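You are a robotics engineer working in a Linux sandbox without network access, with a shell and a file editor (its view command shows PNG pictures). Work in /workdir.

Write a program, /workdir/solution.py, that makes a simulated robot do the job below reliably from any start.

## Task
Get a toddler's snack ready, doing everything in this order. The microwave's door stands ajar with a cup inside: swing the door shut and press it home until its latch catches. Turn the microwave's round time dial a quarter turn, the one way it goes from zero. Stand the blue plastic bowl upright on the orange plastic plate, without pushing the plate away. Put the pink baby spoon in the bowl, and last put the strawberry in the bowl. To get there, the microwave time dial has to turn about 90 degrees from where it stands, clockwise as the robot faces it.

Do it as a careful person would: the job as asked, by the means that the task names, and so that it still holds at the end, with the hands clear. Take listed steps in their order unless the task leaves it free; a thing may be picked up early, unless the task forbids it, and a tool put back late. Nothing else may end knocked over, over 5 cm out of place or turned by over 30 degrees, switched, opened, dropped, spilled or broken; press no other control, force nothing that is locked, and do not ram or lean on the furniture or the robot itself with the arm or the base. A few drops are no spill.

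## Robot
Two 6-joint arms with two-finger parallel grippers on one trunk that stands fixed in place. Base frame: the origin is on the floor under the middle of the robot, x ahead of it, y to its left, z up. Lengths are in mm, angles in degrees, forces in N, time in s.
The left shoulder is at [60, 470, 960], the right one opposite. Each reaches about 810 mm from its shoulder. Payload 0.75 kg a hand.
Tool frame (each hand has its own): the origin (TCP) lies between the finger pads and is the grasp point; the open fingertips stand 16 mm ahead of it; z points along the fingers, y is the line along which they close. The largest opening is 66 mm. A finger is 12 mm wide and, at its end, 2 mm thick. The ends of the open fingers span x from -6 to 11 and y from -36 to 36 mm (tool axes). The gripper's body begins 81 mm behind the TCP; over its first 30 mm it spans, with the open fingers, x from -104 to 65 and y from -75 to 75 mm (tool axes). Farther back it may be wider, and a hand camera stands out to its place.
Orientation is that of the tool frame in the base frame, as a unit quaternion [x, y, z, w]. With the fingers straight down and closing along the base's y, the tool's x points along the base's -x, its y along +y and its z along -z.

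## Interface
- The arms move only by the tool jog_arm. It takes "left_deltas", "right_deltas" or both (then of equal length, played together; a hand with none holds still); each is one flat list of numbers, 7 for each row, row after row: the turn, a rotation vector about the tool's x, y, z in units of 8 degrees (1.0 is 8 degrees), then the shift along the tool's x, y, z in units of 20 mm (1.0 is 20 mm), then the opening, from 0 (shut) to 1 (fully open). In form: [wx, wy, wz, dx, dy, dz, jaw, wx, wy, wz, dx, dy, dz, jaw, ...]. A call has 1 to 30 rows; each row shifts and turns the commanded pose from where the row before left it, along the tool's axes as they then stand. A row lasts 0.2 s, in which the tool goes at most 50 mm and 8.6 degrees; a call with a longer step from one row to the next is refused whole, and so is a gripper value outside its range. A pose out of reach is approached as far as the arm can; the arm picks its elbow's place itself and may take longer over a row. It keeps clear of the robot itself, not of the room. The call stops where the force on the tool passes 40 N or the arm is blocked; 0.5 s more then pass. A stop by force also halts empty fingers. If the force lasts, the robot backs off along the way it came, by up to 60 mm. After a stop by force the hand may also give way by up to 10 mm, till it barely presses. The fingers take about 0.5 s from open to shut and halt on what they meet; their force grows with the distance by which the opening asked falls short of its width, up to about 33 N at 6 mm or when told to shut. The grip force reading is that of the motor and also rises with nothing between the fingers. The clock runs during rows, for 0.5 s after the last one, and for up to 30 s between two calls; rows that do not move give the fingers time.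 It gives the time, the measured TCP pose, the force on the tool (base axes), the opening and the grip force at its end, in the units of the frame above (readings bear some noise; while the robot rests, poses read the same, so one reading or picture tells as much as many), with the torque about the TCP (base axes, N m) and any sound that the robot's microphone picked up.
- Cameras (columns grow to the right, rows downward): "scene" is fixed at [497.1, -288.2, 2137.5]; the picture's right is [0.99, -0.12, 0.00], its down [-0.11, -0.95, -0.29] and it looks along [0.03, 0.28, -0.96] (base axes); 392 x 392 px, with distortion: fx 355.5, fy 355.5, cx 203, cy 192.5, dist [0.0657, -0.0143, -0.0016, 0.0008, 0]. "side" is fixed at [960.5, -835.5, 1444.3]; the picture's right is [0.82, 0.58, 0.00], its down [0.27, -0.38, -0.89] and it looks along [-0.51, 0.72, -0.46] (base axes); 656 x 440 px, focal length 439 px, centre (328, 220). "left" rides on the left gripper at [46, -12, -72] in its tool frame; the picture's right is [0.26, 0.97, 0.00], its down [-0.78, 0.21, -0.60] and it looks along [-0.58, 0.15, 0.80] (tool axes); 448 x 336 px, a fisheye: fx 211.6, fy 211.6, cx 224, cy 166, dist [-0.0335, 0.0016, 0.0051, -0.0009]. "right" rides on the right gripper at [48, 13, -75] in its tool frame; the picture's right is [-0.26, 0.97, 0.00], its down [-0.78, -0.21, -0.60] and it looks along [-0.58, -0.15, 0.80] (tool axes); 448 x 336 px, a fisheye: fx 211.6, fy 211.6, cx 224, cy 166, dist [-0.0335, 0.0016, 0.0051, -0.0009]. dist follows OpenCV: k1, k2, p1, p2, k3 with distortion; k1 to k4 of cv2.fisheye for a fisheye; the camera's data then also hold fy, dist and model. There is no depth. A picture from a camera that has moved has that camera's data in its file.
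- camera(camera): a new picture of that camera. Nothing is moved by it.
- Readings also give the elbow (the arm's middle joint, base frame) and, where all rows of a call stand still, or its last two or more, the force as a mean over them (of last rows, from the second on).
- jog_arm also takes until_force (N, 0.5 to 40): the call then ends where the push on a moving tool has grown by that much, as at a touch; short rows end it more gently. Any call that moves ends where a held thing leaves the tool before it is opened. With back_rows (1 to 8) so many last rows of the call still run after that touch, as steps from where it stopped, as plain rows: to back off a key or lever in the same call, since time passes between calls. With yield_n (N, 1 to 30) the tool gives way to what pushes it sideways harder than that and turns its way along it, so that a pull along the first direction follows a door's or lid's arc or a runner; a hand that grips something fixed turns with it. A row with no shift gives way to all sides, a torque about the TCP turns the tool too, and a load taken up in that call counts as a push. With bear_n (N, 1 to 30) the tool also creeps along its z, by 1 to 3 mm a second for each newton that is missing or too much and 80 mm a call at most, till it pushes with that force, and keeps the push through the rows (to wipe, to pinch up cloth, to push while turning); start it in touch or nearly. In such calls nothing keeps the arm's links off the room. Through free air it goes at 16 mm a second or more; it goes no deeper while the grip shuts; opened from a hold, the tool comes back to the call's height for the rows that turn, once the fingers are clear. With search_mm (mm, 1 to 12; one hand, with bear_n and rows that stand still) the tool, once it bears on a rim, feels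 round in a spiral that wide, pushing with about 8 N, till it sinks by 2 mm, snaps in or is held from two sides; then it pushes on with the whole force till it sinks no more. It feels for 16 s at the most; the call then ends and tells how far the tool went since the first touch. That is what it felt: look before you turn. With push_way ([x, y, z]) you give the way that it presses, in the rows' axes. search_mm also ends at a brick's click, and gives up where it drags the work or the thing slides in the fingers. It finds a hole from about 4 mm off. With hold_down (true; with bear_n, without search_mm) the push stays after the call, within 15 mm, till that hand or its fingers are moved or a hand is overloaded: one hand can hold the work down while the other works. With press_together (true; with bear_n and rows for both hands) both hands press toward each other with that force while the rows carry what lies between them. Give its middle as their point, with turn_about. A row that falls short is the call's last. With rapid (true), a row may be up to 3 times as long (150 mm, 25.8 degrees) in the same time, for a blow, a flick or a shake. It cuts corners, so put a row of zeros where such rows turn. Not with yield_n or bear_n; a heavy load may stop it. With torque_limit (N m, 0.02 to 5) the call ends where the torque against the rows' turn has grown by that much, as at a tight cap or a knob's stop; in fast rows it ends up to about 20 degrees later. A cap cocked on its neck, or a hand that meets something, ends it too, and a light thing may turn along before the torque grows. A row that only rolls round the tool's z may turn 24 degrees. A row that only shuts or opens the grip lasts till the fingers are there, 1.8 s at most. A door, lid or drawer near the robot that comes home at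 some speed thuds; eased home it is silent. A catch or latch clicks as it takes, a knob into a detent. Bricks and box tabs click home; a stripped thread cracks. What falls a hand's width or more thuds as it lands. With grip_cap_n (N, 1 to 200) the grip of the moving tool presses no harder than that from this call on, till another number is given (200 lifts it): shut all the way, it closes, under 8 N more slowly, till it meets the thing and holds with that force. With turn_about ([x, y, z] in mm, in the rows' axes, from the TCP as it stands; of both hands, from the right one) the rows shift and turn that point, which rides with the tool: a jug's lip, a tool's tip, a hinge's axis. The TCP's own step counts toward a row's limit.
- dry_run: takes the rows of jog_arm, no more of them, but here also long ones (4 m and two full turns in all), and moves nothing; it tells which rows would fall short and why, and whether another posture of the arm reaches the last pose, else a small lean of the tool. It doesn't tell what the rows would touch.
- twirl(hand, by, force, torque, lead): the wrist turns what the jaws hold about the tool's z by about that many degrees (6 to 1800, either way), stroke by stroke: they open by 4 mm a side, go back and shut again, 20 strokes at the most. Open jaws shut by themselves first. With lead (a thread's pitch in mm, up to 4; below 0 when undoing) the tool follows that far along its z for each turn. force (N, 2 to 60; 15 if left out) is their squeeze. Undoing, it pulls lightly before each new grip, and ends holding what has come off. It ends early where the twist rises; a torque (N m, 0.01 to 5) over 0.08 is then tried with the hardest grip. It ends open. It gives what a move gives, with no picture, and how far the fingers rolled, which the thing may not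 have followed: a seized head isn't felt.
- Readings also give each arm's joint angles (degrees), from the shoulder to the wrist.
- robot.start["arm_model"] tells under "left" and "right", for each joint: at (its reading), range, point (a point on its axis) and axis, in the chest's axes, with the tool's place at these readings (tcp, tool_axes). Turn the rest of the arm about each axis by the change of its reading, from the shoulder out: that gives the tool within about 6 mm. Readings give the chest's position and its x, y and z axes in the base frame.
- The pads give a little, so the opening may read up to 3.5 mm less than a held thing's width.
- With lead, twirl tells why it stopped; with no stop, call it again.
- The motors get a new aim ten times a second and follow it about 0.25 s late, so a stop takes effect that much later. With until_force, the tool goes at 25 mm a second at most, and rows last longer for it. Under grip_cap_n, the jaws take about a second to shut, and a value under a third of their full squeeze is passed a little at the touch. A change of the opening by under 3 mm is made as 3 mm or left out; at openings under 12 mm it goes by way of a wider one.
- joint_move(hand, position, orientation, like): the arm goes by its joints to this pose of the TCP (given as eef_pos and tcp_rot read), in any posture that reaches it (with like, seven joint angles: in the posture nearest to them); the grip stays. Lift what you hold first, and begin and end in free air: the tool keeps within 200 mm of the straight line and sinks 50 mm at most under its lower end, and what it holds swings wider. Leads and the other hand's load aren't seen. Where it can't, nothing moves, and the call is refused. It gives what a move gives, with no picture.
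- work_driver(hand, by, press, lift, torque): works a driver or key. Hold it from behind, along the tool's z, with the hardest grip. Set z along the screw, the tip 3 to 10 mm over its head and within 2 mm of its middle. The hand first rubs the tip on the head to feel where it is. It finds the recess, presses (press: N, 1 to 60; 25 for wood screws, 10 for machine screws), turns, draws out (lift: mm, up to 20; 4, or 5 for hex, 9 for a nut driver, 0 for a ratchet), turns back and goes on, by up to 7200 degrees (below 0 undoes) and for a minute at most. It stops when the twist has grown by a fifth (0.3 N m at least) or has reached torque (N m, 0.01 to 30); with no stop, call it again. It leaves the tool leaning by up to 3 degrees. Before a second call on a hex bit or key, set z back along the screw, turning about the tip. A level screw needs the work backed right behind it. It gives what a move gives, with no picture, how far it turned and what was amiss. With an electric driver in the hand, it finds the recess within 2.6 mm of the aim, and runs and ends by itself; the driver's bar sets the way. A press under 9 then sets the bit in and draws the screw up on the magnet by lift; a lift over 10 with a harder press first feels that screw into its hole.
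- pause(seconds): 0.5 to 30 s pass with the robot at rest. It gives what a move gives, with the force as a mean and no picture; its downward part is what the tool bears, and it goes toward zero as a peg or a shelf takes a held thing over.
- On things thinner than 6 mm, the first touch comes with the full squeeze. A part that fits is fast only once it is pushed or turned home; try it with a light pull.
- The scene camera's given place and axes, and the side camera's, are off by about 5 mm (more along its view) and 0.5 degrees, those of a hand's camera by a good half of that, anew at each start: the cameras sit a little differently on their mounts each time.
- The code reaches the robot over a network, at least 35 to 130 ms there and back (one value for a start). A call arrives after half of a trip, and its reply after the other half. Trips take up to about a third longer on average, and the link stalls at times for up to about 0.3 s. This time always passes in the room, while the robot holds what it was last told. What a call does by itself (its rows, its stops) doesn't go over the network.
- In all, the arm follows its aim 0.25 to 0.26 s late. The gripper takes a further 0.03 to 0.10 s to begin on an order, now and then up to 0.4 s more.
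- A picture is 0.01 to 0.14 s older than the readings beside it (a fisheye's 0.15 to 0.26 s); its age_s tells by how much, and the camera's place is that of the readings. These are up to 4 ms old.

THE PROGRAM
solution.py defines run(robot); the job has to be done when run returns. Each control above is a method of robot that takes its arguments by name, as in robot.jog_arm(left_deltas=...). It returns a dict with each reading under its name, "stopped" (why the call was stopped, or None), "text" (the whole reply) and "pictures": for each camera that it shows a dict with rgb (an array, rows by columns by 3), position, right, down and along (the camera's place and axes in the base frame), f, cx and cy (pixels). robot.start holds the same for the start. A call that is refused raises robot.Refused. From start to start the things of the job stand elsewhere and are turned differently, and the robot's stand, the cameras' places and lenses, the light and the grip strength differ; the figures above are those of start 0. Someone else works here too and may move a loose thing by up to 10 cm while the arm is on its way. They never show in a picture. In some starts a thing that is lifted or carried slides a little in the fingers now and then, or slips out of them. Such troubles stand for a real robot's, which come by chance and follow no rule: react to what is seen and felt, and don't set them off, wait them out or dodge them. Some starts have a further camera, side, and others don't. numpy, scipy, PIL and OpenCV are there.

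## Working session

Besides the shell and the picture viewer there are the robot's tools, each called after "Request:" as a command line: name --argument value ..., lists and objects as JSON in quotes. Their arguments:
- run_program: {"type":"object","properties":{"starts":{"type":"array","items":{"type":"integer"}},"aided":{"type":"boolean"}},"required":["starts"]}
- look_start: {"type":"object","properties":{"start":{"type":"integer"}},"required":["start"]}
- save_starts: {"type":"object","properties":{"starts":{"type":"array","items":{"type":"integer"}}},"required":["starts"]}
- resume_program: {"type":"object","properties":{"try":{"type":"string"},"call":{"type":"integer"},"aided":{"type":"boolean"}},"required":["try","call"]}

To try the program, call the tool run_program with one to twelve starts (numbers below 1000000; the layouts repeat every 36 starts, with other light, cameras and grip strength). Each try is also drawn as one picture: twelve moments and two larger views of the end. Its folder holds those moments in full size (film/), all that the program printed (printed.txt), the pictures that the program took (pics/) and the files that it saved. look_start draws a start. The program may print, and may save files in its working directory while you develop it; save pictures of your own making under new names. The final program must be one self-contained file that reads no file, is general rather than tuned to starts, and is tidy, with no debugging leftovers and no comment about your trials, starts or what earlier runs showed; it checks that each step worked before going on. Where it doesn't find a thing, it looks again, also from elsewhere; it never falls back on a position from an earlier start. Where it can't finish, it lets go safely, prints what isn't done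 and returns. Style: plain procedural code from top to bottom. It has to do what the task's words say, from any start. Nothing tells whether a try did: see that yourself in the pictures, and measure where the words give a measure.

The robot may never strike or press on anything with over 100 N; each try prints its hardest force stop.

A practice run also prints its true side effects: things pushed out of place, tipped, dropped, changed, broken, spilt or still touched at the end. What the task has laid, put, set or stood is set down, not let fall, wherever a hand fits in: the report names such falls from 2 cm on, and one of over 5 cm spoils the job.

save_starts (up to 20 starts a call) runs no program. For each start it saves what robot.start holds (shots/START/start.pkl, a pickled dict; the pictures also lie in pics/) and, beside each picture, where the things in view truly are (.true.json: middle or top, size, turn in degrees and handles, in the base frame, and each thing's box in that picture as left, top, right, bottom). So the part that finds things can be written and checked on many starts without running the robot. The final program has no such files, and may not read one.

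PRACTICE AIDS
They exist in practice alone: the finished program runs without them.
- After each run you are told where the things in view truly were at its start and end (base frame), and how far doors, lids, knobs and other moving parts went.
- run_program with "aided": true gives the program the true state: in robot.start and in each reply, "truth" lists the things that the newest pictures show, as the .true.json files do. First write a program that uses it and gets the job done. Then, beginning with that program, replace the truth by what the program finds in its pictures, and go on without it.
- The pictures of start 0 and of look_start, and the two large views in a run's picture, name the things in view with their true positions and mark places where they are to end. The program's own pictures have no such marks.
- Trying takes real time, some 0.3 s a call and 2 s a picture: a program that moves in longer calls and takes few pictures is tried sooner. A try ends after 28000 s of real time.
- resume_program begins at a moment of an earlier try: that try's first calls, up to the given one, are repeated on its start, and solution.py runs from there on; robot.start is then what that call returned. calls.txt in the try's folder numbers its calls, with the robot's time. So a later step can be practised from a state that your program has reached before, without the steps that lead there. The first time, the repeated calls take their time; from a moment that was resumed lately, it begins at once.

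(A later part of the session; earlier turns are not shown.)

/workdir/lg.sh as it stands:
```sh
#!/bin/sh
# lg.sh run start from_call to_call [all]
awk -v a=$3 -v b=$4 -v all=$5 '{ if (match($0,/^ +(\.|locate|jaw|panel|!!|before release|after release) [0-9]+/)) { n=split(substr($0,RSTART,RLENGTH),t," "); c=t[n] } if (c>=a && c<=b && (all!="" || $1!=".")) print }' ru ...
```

Request:
run_program --starts '[74,84,97,104,105,106,101,85,93,91,92,102]' --aided true

```text
start 74: the program ran to its end; ended at 483 s after 354 calls; force stops 5, the hardest at 40 N; side effects: none; picture: runs/012_start74/film.png
truly, at the start (base frame, mm): microwave door middle [667.0, 506.0, 1067.0], turned to 30.0 degrees (shut 0.0, open 88.0); microwave time dial middle [748.0, 250.0, 1033.0], turned to 0.0 degrees (shut 0.0, open 240.0); plastic bowl middle [682.0, -135.0, 938.0], turned -75.0 degrees; plastic plate middle [607.0, 92.0, 926.0], turned 169.0 degrees; baby spoon middle [607.0, -304.0, 919.0], turned 149.0 degrees; plastic bowl top [682.0, -135.0, 920.0], turned -75.0 degrees; strawberry middle [590.0, 230.0, 931.0], turned -90.0 degrees; corner cupboard middle door middle [547.0, 929.0, 1112.0], turned to 0.0 degrees (shut 0.0, open 100.0)
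truly, at the end (base frame, mm): microwave door middle [767.0, 484.0, 1067.0], turned to 0.0 degrees (shut 0.0, open 88.0); microwave time dial middle [748.0, 250.0, 1033.0], turned to 88.5 degrees (shut 0.0, open 240.0); plastic bowl middle [606.0, 102.0, 944.0], turned -22.0 degrees; plastic plate middle [607.0, 92.0, 926.0], turned 169.0 degrees; baby spoon middle [573.0, 104.0, 960.0], turned -95.0 degrees; plastic bowl top [606.0, 102.0, 926.0], turned -22.0 degrees; strawberry middle [634.0, 106.0, 942.0], turned -60.0 degrees
truly, parts that move: microwave door turns from 0 (shut) to 88 (open) degrees: 30 at the start, 0 to 30 on the way, 0 at the end; microwave time dial turns from 0 (shut) to 240 (open) degrees: 0 at the start, 0 to 88.5 on the way, 88.5 at the end; corner cupboard middle door turns from 0 (shut) to 100 (open) degrees: 0 at the start, 0 to 0 on the way, 0 at the end; microwave 3 minute key slides from 0 (shut) to 2 (open) mm: -0 at the start, -0 to -0 on the way, -0 at the end; microwave 6 minute key slides from 0 (shut) to 2 (open) mm: -0 at the start, -0 to -0 on the way, -0 at the end; microwave 2 minute key slides from 0 (shut) to 2 (open) mm: -0 at the start, -0 to -0 on the way, -0 at the end; microwave 5 minute key slides from 0 (shut) to 2 (open) mm: -0 at the start, -0 to -0 on the way, -0 at the end; microwave 1 minute key slides from 0 (shut) to 2 (open) mm: -0 at the start, -0 to -0 on the way, -0 at the end
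The snack is ready.

start 84: the program ran to its end; ended at 325 s after 242 calls; force stops 0; side effects: none; picture: runs/012_start84/film.png
truly, at the start (base frame, mm): microwave door middle [617.0, 356.0, 1067.0], turned to 30.0 degrees (shut 0.0, open 88.0); microwave time dial middle [698.0, 100.0, 1033.0], turned to 0.0 degrees (shut 0.0, open 240.0); plastic bowl middle [556.0, -284.0, 938.0], turned -70.0 degrees; plastic plate middle [572.0, -81.0, 926.0], turned -76.0 degrees; baby spoon middle [627.0, -457.0, 919.0], turned 129.0 degrees; plastic bowl top [556.0, -284.0, 920.0], turned -70.0 degrees; strawberry middle [540.0, 80.0, 931.0], turned -90.0 degrees; corner cupboard middle door middle [497.0, 779.0, 1112.0], turned to -0.0 degrees (shut 0.0, open 100.0)
truly, at the end (base frame, mm): microwave door middle [717.0, 334.0, 1067.0], turned to 0.0 degrees (shut 0.0, open 88.0); microwave time dial middle [698.0, 100.0, 1033.0], turned to 95.3 degrees (shut 0.0, open 240.0); plastic bowl middle [565.0, -91.0, 944.0], turned -44.0 degrees; plastic plate middle [572.0, -81.0, 926.0], turned -76.0 degrees; baby spoon middle [590.0, -69.0, 959.0], turned 117.0 degrees; plastic bowl top [565.0, -91.0, 926.0], turned -44.0 degrees; strawberry middle [558.0, -111.0, 944.0], turned -97.0 degrees; corner cupboard middle door middle [497.0, 779.0, 1112.0], turned to -0.0 degrees (shut 0.0, open 100.0)
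truly, parts that move: microwave door turns from 0 (shut) to 88 (open) degrees: 30 at the start, 0 to 30 on the way, 0 at the end; microwave time dial turns from 0 (shut) to 240 (open) degrees: 0 at the start, 0 to 95.3 on the way, 95.3 at the end; corner cupboard middle door turns from 0 (shut) to 100 (open) degrees: -0 at the start, -0 to -0 on the way, -0 at the end; microwave 2 minute key slides from 0 (shut) to 2 (open) mm: -0 at the start, -0 to -0 on the way, -0 at the end; microwave 3 minute key slides from 0 (shut) to 2 (open) mm: -0 at the start, -0 to -0 on the way, -0 at the end; microwave 6 minute key slides from 0 (shut) to 2 (open) mm: -0 at the start, -0 to -0 on the way, -0 at the end; microwave start key slides from 0 (shut) to 2 (open) mm: -0 at the start, -0 to -0 on the way, -0 at the end; microwave 1 minute key slides from 0 (shut) to 2 (open) mm: -0 at the start, -0 to -0 on the way, -0 at the end
The snack is ready.

start 97: the program ran to its end; ended at 357 s after 290 calls; force stops 0; side effects: none; picture: runs/012_start97/film.png
truly, at the start (base frame, mm): microwave door middle [617.0, 556.0, 1067.0], turned to 30.0 degrees (shut 0.0, open 88.0); microwave time dial middle [698.0, 300.0, 1033.0], turned to 0.0 degrees (shut 0.0, open 240.0); plastic bowl middle [585.0, -102.0, 938.0], turned 81.0 degrees; plastic plate middle [589.0, 110.0, 926.0], turned 167.0 degrees; baby spoon middle [519.0, -371.0, 919.0], turned -159.0 degrees; plastic bowl top [585.0, -102.0, 920.0], turned 81.0 degrees; strawberry middle [540.0, 280.0, 931.0], turned -90.0 degrees; corner cupboard middle door middle [497.0, 979.0, 1112.0], turned to 0.0 degrees (shut 0.0, open 100.0)
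truly, at the end (base frame, mm): microwave door middle [717.0, 534.0, 1067.0], turned to 0.0 degrees (shut 0.0, open 88.0); microwave time dial middle [698.0, 300.0, 1033.0], turned to 89.6 degrees (shut 0.0, open 240.0); plastic bowl middle [585.0, 105.0, 944.0], turned 113.0 degrees; plastic plate middle [589.0, 110.0, 926.0], turned 167.0 degrees; baby spoon middle [557.0, 117.0, 958.0], turned -115.0 degrees; plastic bowl top [585.0, 105.0, 926.0], turned 113.0 degrees; strawberry middle [579.0, 129.0, 944.0], turned -123.0 degrees
truly, parts that move: microwave door turns from 0 (shut) to 88 (open) degrees: 30 at the start, 0 to 30 on the way, 0 at the end; microwave time dial turns from 0 (shut) to 240 (open) degrees: 0 at the start, 0 to 89.6 on the way, 89.6 at the end; corner cupboard middle door turns from 0 (shut) to 100 (open) degrees: 0 at the start, 0 to 0 on the way, 0 at the end; microwave 3 minute key slides from 0 (shut) to 2 (open) mm: -0 at the start, -0 to -0 on the way, -0 at the end; microwave 6 minute key slides from 0 (shut) to 2 (open) mm: -0 at the start, -0 to -0 on the way, -0 at the end; microwave 2 minute key slides from 0 (shut) to 2 (open) mm: -0 at the start, -0 to -0 on the way, -0 at the end; microwave 5 minute key slides from 0 (shut) to 2 (open) mm: -0 at the start, -0 to -0 on the way, -0 at the end; microwave 1 minute key slides from 0 (shut) to 2 (open) mm: -0 at the start, -0 to -0 on the way, -0 at the end
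The snack is ready.

start 104: the program ran to its end; ended at 331 s after 247 calls; force stops 0; side effects: none; picture: runs/012_start104/film.png
truly, at the start (base frame, mm): microwave door middle [617.0, 556.0, 1067.0], turned to 30.0 degrees (shut 0.0, open 88.0); microwave time dial middle [698.0, 300.0, 1033.0], turned to 0.0 degrees (shut 0.0, open 240.0); plastic bowl middle [495.0, -78.0, 938.0], turned 92.0 degrees; plastic plate middle [563.0, 107.0, 926.0], turned -86.0 degrees; baby spoon middle [518.0, -249.0, 919.0], turned 116.0 degrees; plastic bowl top [495.0, -78.0, 920.0], turned 92.0 degrees; strawberry middle [540.0, 280.0, 931.0], turned -90.0 degrees; corner cupboard middle door middle [497.0, 979.0, 1112.0], turned to 0.0 degrees (shut 0.0, open 100.0)
truly, at the end (base frame, mm): microwave door middle [717.0, 534.0, 1067.0], turned to 0.0 degrees (shut 0.0, open 88.0); microwave time dial middle [698.0, 300.0, 1033.0], turned to 89.2 degrees (shut 0.0, open 240.0); plastic bowl middle [556.0, 117.0, 944.0], turned 111.0 degrees; plastic plate middle [564.0, 106.0, 926.0], turned -86.0 degrees; baby spoon middle [529.0, 130.0, 958.0], turned -112.0 degrees; plastic bowl top [556.0, 117.0, 926.0], turned 111.0 degrees; strawberry middle [583.0, 119.0, 944.0], turned -62.0 degrees
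truly, parts that move: microwave door turns from 0 (shut) to 88 (open) degrees: 30 at the start, 0 to 30 on the way, 0 at the end; microwave time dial turns from 0 (shut) to 240 (open) degrees: 0 at the start, 0 to 89.3 on the way, 89.2 at the end; corner cupboard middle door turns from 0 (shut) to 100 (open) degrees: 0 at the start, 0 to 0 on the way, 0 at the end; microwave 3 minute key slides from 0 (shut) to 2 (open) mm: -0 at the start, -0 to -0 on the way, -0 at the end; microwave 6 minute key slides from 0 (shut) to 2 (open) mm: -0 at the start, -0 to -0 on the way, -0 at the end; microwave 2 minute key slides from 0 (shut) to 2 (open) mm: -0 at the start, -0 to -0 on the way, -0 at the end; microwave 5 minute key slides from 0 (shut) to 2 (open) mm: -0 at the start, -0 to -0 on the way, -0 at the end; microwave 1 minute key slides from 0 (shut) to 2 (open) mm: -0 at the start, -0 to -0 on the way, -0 at the end
The snack is ready.

start 105: the program ran to its end; ended at 408 s after 300 calls; force stops 0; side effects: none; picture: runs/012_start105/film.png
truly, at the start (base frame, mm): microwave door middle [617.0, 556.0, 1067.0], turned to 30.0 degrees (shut 0.0, open 88.0); microwave time dial middle [698.0, 300.0, 1033.0], turned to 0.0 degrees (shut 0.0, open 240.0); plastic bowl middle [535.0, -142.0, 938.0], turned -110.0 degrees; plastic plate middle [557.0, 101.0, 926.0], turned 16.0 degrees; baby spoon middle [564.0, -354.0, 919.0], turned 32.0 degrees; plastic bowl top [535.0, -142.0, 920.0], turned -110.0 degrees; strawberry middle [540.0, 280.0, 931.0], turned -90.0 degrees; corner cupboard middle door middle [497.0, 979.0, 1112.0], turned to 0.0 degrees (shut 0.0, open 100.0)
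truly, at the end (base frame, mm): microwave door middle [717.0, 534.0, 1067.0], turned to 0.0 degrees (shut 0.0, open 88.0); microwave time dial middle [698.0, 300.0, 1033.0], turned to 89.7 degrees (shut 0.0, open 240.0); plastic bowl middle [558.0, 103.0, 944.0], turned -100.0 degrees; plastic plate middle [557.0, 101.0, 926.0], turned 16.0 degrees; baby spoon middle [534.0, 121.0, 958.0], turned -123.0 degrees; plastic bowl top [558.0, 103.0, 926.0], turned -100.0 degrees; strawberry middle [552.0, 76.0, 942.0], turned 160.0 degrees
truly, parts that move: microwave door turns from 0 (shut) to 88 (open) degrees: 30 at the start, 0 to 30 on the way, 0 at the end; microwave time dial turns from 0 (shut) to 240 (open) degrees: 0 at the start, 0 to 89.7 on the way, 89.7 at the end; corner cupboard middle door turns from 0 (shut) to 100 (open) degrees: 0 at the start, 0 to 0 on the way, 0 at the end; microwave 3 minute key slides from 0 (shut) to 2 (open) mm: -0 at the start, -0 to -0 on the way, -0 at the end; microwave 6 minute key slides from 0 (shut) to 2 (open) mm: -0 at the start, -0 to -0 on the way, -0 at the end; microwave 2 minute key slides from 0 (shut) to 2 (open) mm: -0 at the start, -0 to -0 on the way, -0 at the end; microwave 5 minute key slides from 0 (shut) to 2 (open) mm: -0 at the start, -0 to -0 on the way, -0 at the end; microwave 1 minute key slides from 0 (shut) to 2 (open) mm: -0 at the start, -0 to -0 on the way, -0 at the end
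The snack is ready.

start 106: the program ran to its end; ended at 374 s after 290 calls; force stops 0; side effects: none; picture: runs/012_start106/film.png
truly, at the start (base frame, mm): microwave door middle [667.0, 506.0, 1067.0], turned to 30.0 degrees (shut 0.0, open 88.0); microwave time dial middle [748.0, 250.0, 1033.0], turned to 0.0 degrees (shut 0.0, open 240.0); plastic bowl middle [672.0, -123.0, 938.0], turned -80.0 degrees; plastic plate middle [635.0, 83.0, 926.0], turned -6.0 degrees; baby spoon middle [668.0, -328.0, 919.0], turned -133.0 degrees; plastic bowl top [672.0, -123.0, 920.0], turned -80.0 degrees; strawberry middle [590.0, 230.0, 931.0], turned -90.0 degrees; corner cupboard middle door middle [547.0, 929.0, 1112.0], turned to 0.0 degrees (shut 0.0, open 100.0)
truly, at the end (base frame, mm): microwave door middle [767.0, 484.0, 1067.0], turned to 0.0 degrees (shut 0.0, open 88.0); microwave time dial middle [748.0, 250.0, 1033.0], turned to 89.1 degrees (shut 0.0, open 240.0); plastic bowl middle [635.0, 84.0, 944.0], turned -67.0 degrees; plastic plate middle [636.0, 83.0, 926.0], turned -6.0 degrees; baby spoon middle [611.0, 107.0, 959.0], turned -120.0 degrees; plastic bowl top [635.0, 84.0, 926.0], turned -67.0 degrees; strawberry middle [632.0, 60.0, 940.0], turned 179.0 degrees
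truly, parts that move: microwave door turns from 0 (shut) to 88 (open) degrees: 30 at the start, 0 to 30 on the way, 0 at the end; microwave time dial turns from 0 (shut) to 240 (open) degrees: 0 at the start, 0 to 89.1 on the way, 89.1 at the end; corner cupboard middle door turns from 0 (shut) to 100 (open) degrees: 0 at the start, 0 to 0 on the way, 0 at the end; microwave 3 minute key slides from 0 (shut) to 2 (open) mm: -0 at the start, -0 to -0 on the way, -0 at the end; microwave 6 minute key slides from 0 (shut) to 2 (open) mm: -0 at the start, -0 to -0 on the way, -0 at the end; microwave 5 minute key slides from 0 (shut) to 2 (open) mm: -0 at the start, -0 to -0 on the way, -0 at the end; microwave 1 minute key slides from 0 (shut) to 2 (open) mm: -0 at the start, -0 to -0 on the way, -0 at the end; microwave 4 minute key slides from 0 (shut) to 2 (open) mm: -0 at the start, -0 to -0 on the way, -0 at the end
The snack is ready.

start 101: the program ran to its end; ended at 424 s after 312 calls; force stops 8, the hardest at 40 N; side effects: none; picture: runs/012_start101/film.png
truly, at the start (base frame, mm): microwave door middle [667.0, 506.0, 1067.0], turned to 30.0 degrees (shut 0.0, open 88.0); microwave time dial middle [748.0, 250.0, 1033.0], turned to 0.0 degrees (shut 0.0, open 240.0); plastic bowl middle [653.0, -112.0, 938.0], turned -2.0 degrees; plastic plate middle [607.0, 80.0, 926.0], turned -65.0 degrees; baby spoon middle [715.0, -348.0, 919.0], turned -178.0 degrees; plastic bowl top [653.0, -112.0, 920.0], turned -2.0 degrees; strawberry middle [590.0, 230.0, 931.0], turned -90.0 degrees; corner cupboard middle door middle [547.0, 929.0, 1112.0], turned to 0.0 degrees (shut 0.0, open 100.0)
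truly, at the end (base frame, mm): microwave door middle [767.0, 484.0, 1067.0], turned to 0.0 degrees (shut 0.0, open 88.0); microwave time dial middle [748.0, 250.0, 1033.0], turned to 89.2 degrees (shut 0.0, open 240.0); plastic bowl middle [598.0, 90.0, 944.0], turned 0.0 degrees; plastic plate middle [607.0, 80.0, 926.0], turned -66.0 degrees; baby spoon middle [576.0, 65.0, 959.0], turned -52.0 degrees; plastic bowl top [598.0, 90.0, 926.0], turned 0.0 degrees; strawberry middle [601.0, 109.0, 944.0], turned -125.0 degrees
truly, parts that move: microwave door turns from 0 (shut) to 88 (open) degrees: 30 at the start, 0 to 30 on the way, 0 at the end; microwave time dial turns from 0 (shut) to 240 (open) degrees: 0 at the start, 0 to 89.2 on the way, 89.2 at the end; corner cupboard middle door turns from 0 (shut) to 100 (open) degrees: 0 at the start, 0 to 0 on the way, 0 at the end; microwave 3 minute key slides from 0 (shut) to 2 (open) mm: -0 at the start, -0 to -0 on the way, -0 at the end; microwave 6 minute key slides from 0 (shut) to 2 (open) mm: -0 at the start, -0 to -0 on the way, -0 at the end; microwave 5 minute key slides from 0 (shut) to 2 (open) mm: -0 at the start, -0 to -0 on the way, -0 at the end; microwave start key slides from 0 (shut) to 2 (open) mm: -0 at the start, -0 to -0 on the way, -0 at the end; microwave stop key slides from 0 (shut) to 2 (open) mm: -0 at the start, -0 to -0 on the way, -0 at the end
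The snack is ready.

start 85: the program ran to its end; ended at 272 s after 212 calls; force stops 6, the hardest at 40 N; side effects: none; picture: runs/012_start85/film.png
truly, at the start (base frame, mm): microwave door middle [667.0, 506.0, 1067.0], turned to 30.0 degrees (shut 0.0, open 88.0); microwave time dial middle [748.0, 250.0, 1033.0], turned to 0.0 degrees (shut 0.0, open 240.0); plastic bowl middle [728.0, -158.0, 938.0], turned 123.0 degrees; plastic plate middle [590.0, 50.0, 926.0], turned -80.0 degrees; baby spoon middle [583.0, -333.0, 919.0], turned -105.0 degrees; plastic bowl top [728.0, -158.0, 920.0], turned 123.0 degrees; strawberry middle [590.0, 230.0, 931.0], turned -90.0 degrees; corner cupboard middle door middle [547.0, 929.0, 1112.0], turned to 0.0 degrees (shut 0.0, open 100.0)
truly, at the end (base frame, mm): microwave door middle [767.0, 484.0, 1067.0], turned to 0.0 degrees (shut 0.0, open 88.0); microwave time dial middle [748.0, 250.0, 1033.0], turned to 88.9 degrees (shut 0.0, open 240.0); plastic bowl middle [580.0, 34.0, 944.0], turned 140.0 degrees; plastic plate middle [590.0, 45.0, 926.0], turned -84.0 degrees; baby spoon middle [567.0, 7.0, 958.0], turned -33.0 degrees; plastic bowl top [580.0, 34.0, 926.0], turned 140.0 degrees; strawberry middle [562.0, 43.0, 942.0], turned -92.0 degrees
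truly, parts that move: microwave door turns from 0 (shut) to 88 (open) degrees: 30 at the start, 0 to 30 on the way, 0 at the end; microwave time dial turns from 0 (shut) to 240 (open) degrees: 0 at the start, 0 to 88.9 on the way, 88.9 at the end; corner cupboard middle door turns from 0 (shut) to 100 (open) degrees: 0 at the start, 0 to 0 on the way, 0 at the end; microwave 3 minute key slides from 0 (shut) to 2 (open) mm: -0 at the start, -0 to -0 on the way, -0 at the end; microwave 6 minute key slides from 0 (shut) to 2 (open) mm: -0 at the start, -0 to -0 on the way, -0 at the end; microwave 2 minute key slides from 0 (shut) to 2 (open) mm: -0 at the start, -0 to -0 on the way, -0 at the end; microwave 5 minute key slides from 0 (shut) to 2 (open) mm: -0 at the start, -0 to -0 on the way, -0 at the end; microwave 4 minute key slides from 0 (shut) to 2 (open) mm: -0 at the start, -0 to -0 on the way, -0 at the end
The snack is ready.

start 93: the program ran to its end; ended at 253 s after 193 calls; force stops 0; side effects: none; picture: runs/012_start93/film.png
truly, at the start (base frame, mm): microwave door middle [617.0, 556.0, 1067.0], turned to 30.0 degrees (shut 0.0, open 88.0); microwave time dial middle [698.0, 300.0, 1033.0], turned to 0.0 degrees (shut 0.0, open 240.0); plastic bowl middle [570.0, -100.0, 938.0], turned -90.0 degrees; plastic plate middle [545.0, 97.0, 926.0], turned -106.0 degrees; baby spoon middle [537.0, -364.0, 919.0], turned -101.0 degrees; plastic bowl top [570.0, -100.0, 920.0], turned -90.0 degrees; strawberry middle [540.0, 280.0, 931.0], turned -90.0 degrees; corner cupboard middle door middle [497.0, 979.0, 1112.0], turned to 0.0 degrees (shut 0.0, open 100.0)
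truly, at the end (base frame, mm): microwave door middle [717.0, 534.0, 1067.0], turned to 0.0 degrees (shut 0.0, open 88.0); microwave time dial middle [698.0, 300.0, 1033.0], turned to 88.8 degrees (shut 0.0, open 240.0); plastic bowl middle [550.0, 86.0, 944.0], turned -106.0 degrees; plastic plate middle [545.0, 95.0, 926.0], turned -106.0 degrees; baby spoon middle [521.0, 67.0, 962.0], turned -59.0 degrees; plastic bowl top [550.0, 86.0, 926.0], turned -106.0 degrees; strawberry middle [567.0, 90.0, 942.0], turned -89.0 degrees
truly, parts that move: microwave door turns from 0 (shut) to 88 (open) degrees: 30 at the start, 0 to 30 on the way, 0 at the end; microwave time dial turns from 0 (shut) to 240 (open) degrees: 0 at the start, 0 to 88.8 on the way, 88.8 at the end; corner cupboard middle door turns from 0 (shut) to 100 (open) degrees: 0 at the start, 0 to 0 on the way, 0 at the end; microwave 3 minute key slides from 0 (shut) to 2 (open) mm: -0 at the start, -0 to -0 on the way, -0 at the end; microwave 6 minute key slides from 0 (shut) to 2 (open) mm: -0 at the start, -0 to -0 on the way, -0 at the end; microwave 2 minute key slides from 0 (shut) to 2 (open) mm: -0 at the start, -0 to -0 on the way, -0 at the end; microwave 5 minute key slides from 0 (shut) to 2 (open) mm: -0 at the start, -0 to -0 on the way, -0 at the end; microwave 1 minute key slides from 0 (shut) to 2 (open) mm: -0 at the start, -0 to -0 on the way, -0 at the end
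The snack is ready.

start 91: the program did not end by itself; ended at 15355 s after 11845 calls; force stops 8, the hardest at 40 N; side effects: none; picture: runs/012_start91/film.png
truly, at the start (base frame, mm): microwave door middle [617.0, 306.0, 1067.0], turned to 30.0 degrees (shut 0.0, open 88.0); microwave time dial middle [698.0, 50.0, 1033.0], turned to 0.0 degrees (shut 0.0, open 240.0); plastic bowl middle [676.0, -357.0, 938.0], turned -177.0 degrees; plastic plate middle [546.0, -125.0, 926.0], turned 121.0 degrees; baby spoon middle [557.0, -559.0, 919.0], turned -22.0 degrees; plastic bowl top [676.0, -357.0, 920.0], turned -177.0 degrees; strawberry middle [540.0, 30.0, 931.0], turned -90.0 degrees; corner cupboard middle door middle [497.0, 729.0, 1112.0], turned to 0.0 degrees (shut 0.0, open 100.0)
truly, at the end (base frame, mm): microwave door middle [717.0, 284.0, 1067.0], turned to 0.0 degrees (shut 0.0, open 88.0); microwave time dial middle [698.0, 50.0, 1033.0], turned to 0.0 degrees (shut 0.0, open 240.0); plastic bowl middle [676.0, -357.0, 938.0], turned -177.0 degrees; plastic plate middle [546.0, -125.0, 926.0], turned 121.0 degrees; baby spoon middle [557.0, -559.0, 919.0], turned -22.0 degrees; plastic bowl top [676.0, -357.0, 920.0], turned -177.0 degrees; strawberry middle [540.0, 30.0, 931.0], turned -90.0 degrees; microwave 4 minute key middle [707.0, 80.0, 1090.0], slid to -0.0 (shut 0.0, open 2.0); microwave 5 minute key middle [707.0, 50.0, 1090.0], slid to -0.0 (shut 0.0, open 2.0); microwave stop key middle [707.0, 75.0, 970.0], slid to -0.0 (shut 0.0, open 2.0); microwave 1 minute key middle [707.0, 80.0, 1120.0], slid to -0.0 (shut 0.0, open 2.0); microwave 6 minute key middle [707.0, 20.0, 1090.0], slid to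 -0.0 (shut 0.0, open 2.0); microwave 2 minute key middle [707.0, 50.0, 1120.0], slid to -0.0 (shut 0.0, open 2.0); microwave start key middle [707.0, 25.0, 970.0], slid to -0.0 (shut 0.0, open 2.0); microwave 3 minute key middle [707.0, 20.0, 1120.0], slid to -0.0 (shut 0.0, open 2.0); folded trash bag middle [783.0, -140.0, 1006.0], turned -76.0 degrees
truly, parts that move: microwave door turns from 0 (shut) to 88 (open) degrees: 30 at the start, 0 to 30 on the way, 0 at the end; microwave time dial turns from 0 (shut) to 240 (open) degrees: 0 at the start, 0 to 0 on the way, 0 at the end; corner cupboard middle door turns from 0 (shut) to 100 (open) degrees: 0 at the start, 0 to 0 on the way, 0 at the end; microwave 1 minute key slides from 0 (shut) to 2 (open) mm: -0 at the start, -0 to -0 on the way, -0 at the end; microwave 4 minute key slides from 0 (shut) to 2 (open) mm: -0 at the start, -0 to -0 on the way, -0 at the end; microwave 2 minute key slides from 0 (shut) to 2 (open) mm: -0 at the start, -0 to -0 on the way, -0 at the end; microwave 5 minute key slides from 0 (shut) to 2 (open) mm: -0 at the start, -0 to -0 on the way, -0 at the end; microwave 3 minute key slides from 0 (shut) to 2 (open) mm: -0 at the start, -0 to -0 on the way, -0 at the end

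start 92: the program ran to its end; ended at 326 s after 240 calls; force stops 8, the hardest at 47 N; side effects: none; picture: runs/012_start92/film.png
truly, at the start (base frame, mm): microwave door middle [617.0, 306.0, 1067.0], turned to 30.0 degrees (shut 0.0, open 88.0); microwave time dial middle [698.0, 50.0, 1033.0], turned to 0.0 degrees (shut 0.0, open 240.0); plastic bowl middle [680.0, -414.0, 938.0], turned 82.0 degrees; plastic plate middle [591.0, -224.0, 926.0], turned 86.0 degrees; baby spoon middle [495.0, -400.0, 919.0], turned -137.0 degrees; plastic bowl top [680.0, -414.0, 920.0], turned 82.0 degrees; strawberry middle [540.0, 30.0, 931.0], turned -90.0 degrees; corner cupboard middle door middle [497.0, 729.0, 1112.0], turned to 0.0 degrees (shut 0.0, open 100.0)
truly, at the end (base frame, mm): microwave door middle [717.0, 284.0, 1067.0], turned to 0.0 degrees (shut 0.0, open 88.0); microwave time dial middle [698.0, 50.0, 1033.0], turned to 91.4 degrees (shut 0.0, open 240.0); plastic bowl middle [580.0, -224.0, 944.0], turned 97.0 degrees; plastic plate middle [591.0, -224.0, 926.0], turned 86.0 degrees; baby spoon middle [606.0, -209.0, 958.0], turned 124.0 degrees; plastic bowl top [580.0, -224.0, 926.0], turned 97.0 degrees; strawberry middle [558.0, -241.0, 949.0], turned -102.0 degrees; corner cupboard middle door middle [497.0, 729.0, 1112.0], turned to 0.0 degrees (shut 0.0, open 100.0)
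truly, parts that move: microwave door turns from 0 (shut) to 88 (open) degrees: 30 at the start, 0 to 30 on the way, 0 at the end; microwave time dial turns from 0 (shut) to 240 (open) degrees: 0 at the start, 0 to 93.1 on the way, 91.4 at the end; corner cupboard middle door turns from 0 (shut) to 100 (open) degrees: 0 at the start, 0 to 0 on the way, 0 at the end; microwave 1 minute key slides from 0 (shut) to 2 (open) mm: -0 at the start, -0 to -0 on the way, -0 at the end; microwave 4 minute key slides from 0 (shut) to 2 (open) mm: -0 at the start, -0 to -0 on the way, -0 at the end; microwave 2 minute key slides from 0 (shut) to 2 (open) mm: -0 at the start, -0 to -0 on the way, -0 at the end; microwave 5 minute key slides from 0 (shut) to 2 (open) mm: -0 at the start, -0 to -0 on the way, -0 at the end; microwave 3 minute key slides from 0 (shut) to 2 (open) mm: -0 at the start, -0 to -0 on the way, -0 at the end
The snack is ready.

start 102: the program ran to its end; ended at 361 s after 268 calls; force stops 8, the hardest at 40 N; side effects: none; picture: runs/012_start102/film.png
truly, at the start (base frame, mm): microwave door middle [617.0, 356.0, 1067.0], turned to 30.0 degrees (shut 0.0, open 88.0); microwave time dial middle [698.0, 100.0, 1033.0], turned to 0.0 degrees (shut 0.0, open 240.0); plastic bowl middle [540.0, -266.0, 938.0], turned 90.0 degrees; plastic plate middle [594.0, -84.0, 926.0], turned -80.0 degrees; baby spoon middle [648.0, -381.0, 919.0], turned 71.0 degrees; plastic bowl top [540.0, -266.0, 920.0], turned 90.0 degrees; strawberry middle [540.0, 80.0, 931.0], turned -90.0 degrees; corner cupboard middle door middle [497.0, 779.0, 1112.0], turned to 0.0 degrees (shut 0.0, open 100.0)
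truly, at the end (base frame, mm): microwave door middle [717.0, 334.0, 1067.0], turned to 0.0 degrees (shut 0.0, open 88.0); microwave time dial middle [698.0, 100.0, 1033.0], turned to 89.5 degrees (shut 0.0, open 240.0); plastic bowl middle [585.0, -94.0, 944.0], turned 120.0 degrees; plastic plate middle [594.0, -84.0, 926.0], turned -80.0 degrees; baby spoon middle [615.0, -78.0, 960.0], turned 125.0 degrees; plastic bowl top [585.0, -94.0, 926.0], turned 120.0 degrees; strawberry middle [557.0, -102.0, 943.0], turned -68.0 degrees; corner cupboard middle door middle [497.0, 779.0, 1112.0], turned to 0.0 degrees (shut 0.0, open 100.0)
truly, parts that move: microwave door turns from 0 (shut) to 88 (open) degrees: 30 at the start, 0 to 30 on the way, 0 at the end; microwave time dial turns from 0 (shut) to 240 (open) degrees: 0 at the start, 0 to 89.5 on the way, 89.5 at the end; corner cupboard middle door turns from 0 (shut) to 100 (open) degrees: 0 at the start, 0 to 0 on the way, 0 at the end; microwave 3 minute key slides from 0 (shut) to 2 (open) mm: -0 at the start, -0 to -0 on the way, -0 at the end; microwave 6 minute key slides from 0 (shut) to 2 (open) mm: -0 at the start, -0 to -0 on the way, -0 at the end; microwave 1 minute key slides from 0 (shut) to 2 (open) mm: -0 at the start, -0 to -0 on the way, -0 at the end; microwave 2 minute key slides from 0 (shut) to 2 (open) mm: -0 at the start, -0 to -0 on the way, -0 at the end; microwave 4 minute key slides from 0 (shut) to 2 (open) mm: -0 at the start, -0 to -0 on the way, -0 at the end
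The snack is ready.
```

```bash
cd /workdir; ls runs/012_start91; ls -la runs/012_start91/log.txt; W=200 ./lg.sh 012 91 0 75 a | head -100
```

```text
calls.txt
film
film.png
log.txt
pics
printed.txt
solution.py
-rw-r--r-- 1 agent agent 1747928 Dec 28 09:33 runs/012_start91/log.txt
 . 1 reach r [274.9 -469.5 1143. ] err [-0.1 0.5 -2. ] F [10.7, 0.4, 10.7] w 66.0 J [0, -23, 0, 94, 0, 110, 0] d 456 b [0.2 -0.2]
 . 2 find_microwave l [363.7 149.2 1131.4] err [-1.3 -0.8 -3.6] F [-3.4, 15.0, -4.6] w 66.0 J [73, -3, 0, 105, -74, 70, 95] d 415 b [0.2 0. ]
 panel 3 None 1.0
 . 4 find_microwave l [365. 299. 1134.2] err [-0. -1. -0.8] F [6.3, -12.5, 5.6] w 66.0 J [59, -30, 0, 129, -74, 58, 89] d 315 b [0.3 -0. ]
 panel 5 None 1.2
 . 6 find_microwave l [365.4 0.6 1136.8] err [0.4 0.6 1.8] F [-3.7, 23.4, -8.0] w 66.0 J [78, 25, 0, 65, -72, 79, 86] d 540 b [0.4 0.2]
 panel 7 (([704.5, 26.1, 1052.3]), ([-2.3, 2. , 0.9])) 1.4
 . 8 reach l [422.3 35.2 1120.8] err [-2.1 -0.9 -1.5] F [7.1, -23.2, 4.0] w 66.0 J [70, 21, 0, 74, -72, 70, 88] d 518 b [0.5 0.2]
 panel 9 (([703.1, 27.1, 1049.4]), ([-2.9, 1.9, 1.4])) 2.0
 . 10 shut_door l [413.1 206.7 1133.3] err [0. -0.4 -1.1] F [8.4, -14.4, 5.1] w 0.0 J [49, -18, 0, 114, -50, 34, 59] d 378 b [0.4 0.1]
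 . 11 shut_door l [488.4 268.8 1124.7] err [-0.6 1.7 0.4] F [-14.0, 2.9, -7.5] w 0.0 J [23, -14, 0, 112, 18, 19, -20] d 385 b [-0.2 -0.5]
 . 12 shut_door l [535.3 227.5 1125.1] err [1.8 1.7 0.8] F [-12.7, 9.9, -8.0] w 0.0 J [30, -3, 0, 100, -23, 20, 26] d 431 b [-0.1 -0.4]
 . 13 shut_door l [584.4 194.2 1124.5] err [-1.1 -0.7 0.2] F [-13.8, 11.2, -6.1] w 0.0 J [34, 10, 0, 85, -39, 28, 44] d 484 b [-0.2 -0.7]
 . 14 shut_door l [632.5 178.4 1125.4] err [-0.6 0.7 1. ] F [-17.9, 15.0, -8.5] w 0.0 J [34, 21, 0, 68, -41, 37, 47] d 534 b [-0.5 -0.8]
 . 15 shut_door l [661.6 170.5 1123.9] err [-1.2 -1. -0.5] F [-21.7, 16.1, -10.5] w 0.0 J [35, 30, 0, 55, -41, 43, 46] d 563 b [-0.7 -1.2]
 . 16 shut_door l [679.6 167. 1124.6] err [-0.8 -2.3 0.2] F [-25.7, 17.7, -12.0] w 0.0 J [34, 36, 0, 44, -40, 48, 44] d 582 b [-0.4 -0.8]
 . 17 press_door l [682.6 171.6 1123.7] err [0. 3.5 -0.7] F [-25.1, 19.8, -11.1] w 0.0 J [35, 38, 0, 41, -42, 51, 46] d 585 b [-0.6 -1.2]
 . 18 press_door l [683.2 170.5 1125.3] err [-2.4 2.4 1. ] F [-25.3, 20.9, -13.0] w 0.0 J [35, 38, 0, 40, -42, 51, 46] d 587 b [-0.1 -0.2]
 . 19 press_door l [682.2 170. 1119.3] err [-4. 1.8 -5.1] F [14.9, -11.0, 0.4] w 0.0 J [35, 38, 0, 41, -41, 51, 46] d 586 b [0.2 -0.4]
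 . 20 press_door l [681.7 169.5 1126.9] err [-3.5 1.4 2.5] F [-1.3, 1.6, -8.5] w 0.0 J [35, 38, 0, 40, -41, 51, 46] d 587 b [0.2 0.2]
 . 21 press_door l [681.3 170.3 1122.8] err [-3.4 2.1 -1.6] F [29.3, -22.2, 9.5] w 0.0 J [35, 37, 0, 41, -42, 50, 46] d 585 b [0.2 -0.5]
 . 22 press_door l [681.9 172.5 1128.6] err [-2.4 4.4 4.3] F [-22.7, 17.8, -10.9] w 0.0 J [35, 37, 0, 41, -42, 51, 47] d 586 b [0.2 -0.6]
 . 23 press_door l [682.2 170.6 1129.2] err [-2.7 2.4 4.8] F [-18.0, 13.1, -5.5] w 0.0 J [35, 38, 0, 40, -41, 51, 46] d 587 b [-0. 0.1]
 . 24 press_door l [681.9 170.4 1117.9] err [-3.3 2.3 -6.4] F [-18.7, 13.7, -5.9] w 0.0 J [35, 38, 0, 41, -42, 51, 46] d 585 b [-0. -0.4]
 . 25 press_door l [681.9 167.8 1129.8] err [-3. -0.3 5.4] F [21.3, -15.9, 6.1] w 0.0 J [35, 38, 0, 39, -41, 51, 46] d 587 b [-0. 0.6]
 . 26 press_door l [682. 169.8 1119.4] err [-2.9 1.6 -4.9] F [28.3, -19.2, 9.3] w 0.0 J [35, 38, 0, 41, -42, 50, 47] d 585 b [-0. -0.1]
 . 27 press_door l [681.1 170.2 1125. ] err [-3.9 2.1 0.6] F [-4.2, 3.3, -10.0] w 0.0 J [35, 38, 0, 40, -42, 51, 46] d 586 b [-0. -0.3]
 . 28 press_door l [681.3 170. 1125.3] err [-2.8 1.8 0.9] F [-9.9, 6.1, -2.6] w 0.0 J [35, 38, 0, 40, -42, 51, 46] d 586 b [-0. -0.3]
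 . 29 press_door l [681.6 169.9 1124.6] err [-2.7 1.7 0.2] F [-26.5, 18.5, -11.7] w 0.0 J [35, 38, 0, 40, -42, 51, 46] d 586 b [-0. -0.3]
 . 30 press_door l [682.1 169.9 1124.2] err [-2.5 1.7 -0.2] F [-8.0, 4.5, -0.1] w 0.0 J [35, 38, 0, 40, -42, 51, 46] d 587 b [-0. -0.3]
 . 31 press_door l [683. 169.8 1123.8] err [-2.1 1.6 -0.6] F [26.9, -20.6, 8.7] w 0.0 J [35, 38, 0, 40, -41, 51, 46] d 586 b [-0. 0.1]
 . 32 press_door l [681.8 170.5 1124.4] err [-4.2 2.4 0. ] F [29.7, -22.8, 10.4] w 0.0 J [35, 38, 0, 41, -41, 51, 46] d 586 b [0.1 -0. ]
 . 33 press_door l [682.9 169.6 1123.8] err [-2. 1.5 -0.5] F [-21.8, 17.3, -11.7] w 0.0 J [35, 38, 0, 41, -42, 50, 46] d 586 b [0.1 -0. ]
 . 34 press_door l [683. 170. 1123.8] err [-2.9 1.9 -0.5] F [5.2, -3.2, 2.9] w 0.0 J [35, 38, 0, 41, -42, 50, 46] d 586 b [0.1 -0. ]
 . 35 press_door l [682.3 172.2 1126.2] err [-3.6 4.1 1.9] F [-22.7, 17.9, -10.4] w 0.0 J [35, 38, 0, 40, -42, 51, 46] d 586 b [0.1 -0.2]
 . 36 press_door l [682.7 172.7 1123.7] err [-2.6 4.6 -0.7] F [-15.8, 11.4, -4.8] w 0.0 J [35, 38, 0, 40, -42, 51, 46] d 586 b [0.2 -0.2]
 . 37 press_door l [681.5 170.2 1123.4] err [-4.2 2.1 -1. ] F [-5.8, 5.6, -10.0] w 0.0 J [35, 38, 0, 40, -41, 51, 46] d 586 b [0.2 -0.2]
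 . 38 press_door l [681.9 170. 1125.2] err [-2.5 1.9 0.8] F [20.8, -15.1, 6.7] w 0.0 J [35, 38, 0, 40, -42, 51, 46] d 587 b [0.2 -0.2]
 . 39 press_door l [682. 169. 1124.4] err [-2.9 0.9 0. ] F [30.5, -22.6, 10.3] w 0.0 J [35, 37, 0, 41, -42, 50, 47] d 585 b [0.3 -0. ]
 . 40 press_door l [681.6 168.8 1128.3] err [-3.4 0.6 3.9] F [-20.0, 13.9, -7.5] w 0.0 J [35, 37, 0, 40, -41, 50, 46] d 586 b [0.3 0.2]
 . 41 press_door l [681.5 170.6 1123.6] err [-3.1 2.4 -0.8] F [-2.9, 3.5, 2.5] w 0.0 J [35, 38, 0, 41, -42, 51, 46] d 586 b [0.3 -0. ]
 . 42 press_door l [681.4 170.1 1124. ] err [-3.1 2. -0.3] F [-25.7, 17.8, -11.3] w 0.0 J [35, 38, 0, 41, -41, 51, 46] d 586 b [0.3 0. ]
 . 43 press_door l [681.6 169.9 1125.8] err [-2.8 1.7 1.4] F [-26.5, 18.9, -12.0] w 0.0 J [35, 38, 0, 40, -41, 51, 46] d 586 b [0.3 0. ]
 . 44 press_door l [682.3 169.5 1120.5] err [-2.3 1.4 -3.9] F [-13.4, 9.7, -4.2] w 0.0 J [35, 38, 0, 41, -42, 50, 47] d 585 b [0.3 -0.5]
 . 45 press_door l [682.3 169.7 1129.6] err [-3. 1.6 5.2] F [-26.0, 19.4, -12.8] w 0.0 J [35, 38, 0, 40, -41, 51, 46] d 587 b [0.3 0.2]
 . 46 press_door l [682.2 170.8 1121.3] err [-3.1 2.6 -3. ] F [6.8, -6.1, 7.1] w 0.0 J [35, 38, 0, 41, -42, 51, 46] d 586 b [0.3 -0. ]
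 . 47 press_door l [681.5 171.4 1125.8] err [-3.7 3.2 1.4] F [10.0, -8.2, -0.6] w 0.0 J [35, 38, 0, 41, -42, 51, 46] d 586 b [0.1 0. ]
 . 48 press_door l [681.9 170.8 1127.1] err [-2.7 2.6 2.8] F [-14.6, 9.1, -4.2] w 0.0 J [35, 37, 0, 41, -42, 51, 46] d 586 b [0.1 0. ]
 . 49 press_door l [681.9 169.1 1124. ] err [-3. 1. -0.4] F [-19.9, 13.3, -6.8] w 0.0 J [35, 38, 0, 40, -41, 51, 46] d 586 b [0.1 0. ]
 . 50 press_door l [682.9 171.5 1124.5] err [-2. 3.3 0.1] F [8.1, -8.0, 8.5] w 0.0 J [35, 38, 0, 41, -42, 51, 47] d 586 b [0.1 0. ]
 . 51 press_door l [682. 169.5 1124. ] err [-3.9 1.4 -0.4] F [-27.4, 19.3, -12.3] w 0.0 J [35, 38, 0, 40, -41, 51, 46] d 586 b [0.1 -0.4]
 . 52 press_door l [682.2 171.3 1124.1] err [-2.8 3.1 -0.3] F [-19.6, 15.4, -8.2] w 0.0 J [35, 38, 0, 40, -42, 51, 46] d 586 b [0.1 -0.4]
 . 53 press_door l [681.8 170.2 1123.2] err [-3.4 2.1 -1.2] F [26.2, -20.1, 8.5] w 0.0 J [35, 38, 0, 41, -41, 51, 46] d 586 b [0.1 -0.5]
 . 54 press_door l [681.2 170.3 1127.2] err [-3.6 2.2 2.8] F [-3.2, 2.0, -10.1] w 0.0 J [35, 38, 0, 40, -41, 51, 46] d 586 b [0.1 -0.4]
 . 55 press_door l [681.9 170.6 1127.4] err [-2.3 2.4 3. ] F [-11.5, 8.3, -3.1] w 0.0 J [35, 38, 0, 40, -42, 51, 46] d 586 b [0.1 -0.4]
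 . 56 press_door l [682. 169.3 1122.6] err [-2.9 1.1 -1.8] F [6.9, -6.7, 7.8] w 0.0 J [35, 38, 0, 41, -42, 51, 47] d 586 b [0.1 -0.4]
 . 57 press_door l [681.2 169.5 1124.9] err [-3.8 1.4 0.6] F [-19.3, 13.5, -9.5] w 0.0 J [35, 38, 0, 40, -41, 51, 46] d 587 b [0.1 0.2]
 . 58 press_door l [681.4 169.9 1119.5] err [-2.8 1.8 -4.9] F [30.1, -22.5, 10.5] w 0.0 J [35, 38, 0, 41, -42, 51, 46] d 585 b [-0. -0.7]
 . 59 press_door l [682. 169.4 1127.1] err [-2.4 1.3 2.8] F [-24.9, 18.7, -11.0] w 0.0 J [35, 38, 0, 40, -41, 50, 46] d 586 b [-0. -0.4]
 . 60 press_door l [682.1 170.4 1123.2] err [-2.8 2.2 -1.2] F [8.4, -6.8, 7.9] w 0.0 J [35, 38, 0, 41, -42, 50, 46] d 585 b [-0. -1.]
 . 61 press_door l [682.8 172.1 1127.9] err [-2.4 3.9 3.6] F [4.8, -3.7, 6.3] w 0.0 J [35, 38, 0, 40, -42, 51, 46] d 587 b [-0. -0.1]
 . 62 press_door l [681.5 171.4 1121.9] err [-4.3 3.3 -2.5] F [30.2, -21.9, 10.8] w 0.0 J [35, 38, 0, 41, -42, 51, 46] d 586 b [-0. -0.3]
 . 63 press_door l [681.7 169.8 1125.6] err [-2.7 1.7 1.3] F [3.9, -2.0, -5.5] w 0.0 J [35, 37, 0, 41, -41, 50, 46] d 586 b [-0. -0.3]
 . 64 press_door l [682.3 169.8 1125.8] err [-2.4 1.7 1.4] F [-13.4, 10.3, -6.5] w 0.0 J [35, 37, 0, 41, -42, 50, 46] d 585 b [-0. -0.3]
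 . 65 press_door l [681.3 172.2 1126.7] err [-4. 4. 2.4] F [-24.8, 20.1, -11.7] w 0.0 J [35, 37, 0, 41, -42, 51, 46] d 586 b [-0. -1.1]
 . 66 press_door l [682.4 170.2 1124.9] err [-1.9 2. 0.6] F [-26.5, 20.3, -11.6] w 0.0 J [35, 38, 0, 40, -42, 51, 46] d 587 b [-0.2 -1.1]
 . 67 press_door l [681.7 168.1 1124.2] err [-3.8 -0.1 -0.1] F [14.0, -11.1, 0.6] w 0.0 J [35, 38, 0, 40, -41, 51, 46] d 587 b [-0.2 -1.1]
 . 68 press_door l [680.9 168.7 1126.5] err [-3.8 0.6 2.2] F [30.5, -22.3, 9.7] w 0.0 J [35, 37, 0, 41, -42, 50, 46] d 586 b [-0.1 -0.5]
 . 69 press_door l [682.1 170.5 1127.5] err [-1.8 2.4 3.2] F [-14.3, 10.2, -4.9] w 0.0 J [35, 37, 0, 41, -41, 50, 46] d 586 b [-0.1 -0.5]
 . 70 press_door l [683.6 172. 1125. ] err [-1.5 3.9 0.7] F [-18.3, 15.2, -7.3] w 0.0 J [35, 38, 0, 40, -42, 51, 46] d 586 b [-0.4 -0.7]
 . 71 press_door l [683.2 171.4 1125.3] err [-3.4 3.2 1. ] F [2.0, -0.3, 4.7] w 0.0 J [35, 38, 0, 40, -42, 51, 46] d 586 b [-0.4 -0.7]
 . 72 press_door l [682. 169.9 1123.3] err [-4.2 1.7 -1.1] F [25.9, -18.8, 8.9] w 0.0 J [35, 38, 0, 40, -42, 51, 46] d 586 b [-0.4 -0.7]
 . 73 press_door l [681.9 169.5 1123.3] err [-3.1 1.4 -1.1] F [15.2, -11.8, 3.6] w 0.0 J [35, 38, 0, 40, -42, 51, 46] d 586 b [-0.4 -0.7]
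 . 74 press_door l [681.4 169.3 1121.4] err [-3.5 1.1 -2.9] F [28.8, -22.6, 10.3] w 0.0 J [35, 38, 0, 41, -41, 50, 46] d 585 b [-0.1 -0.8]
 . 75 press_door l [682.1 169.9 1128.3] err [-2.3 1.8 3.9] F [-25.9, 19.3, -11.0] w 0.0 J [35, 38, 0, 40, -41, 51, 46] d 587 b [-0.1 -0.2]
```

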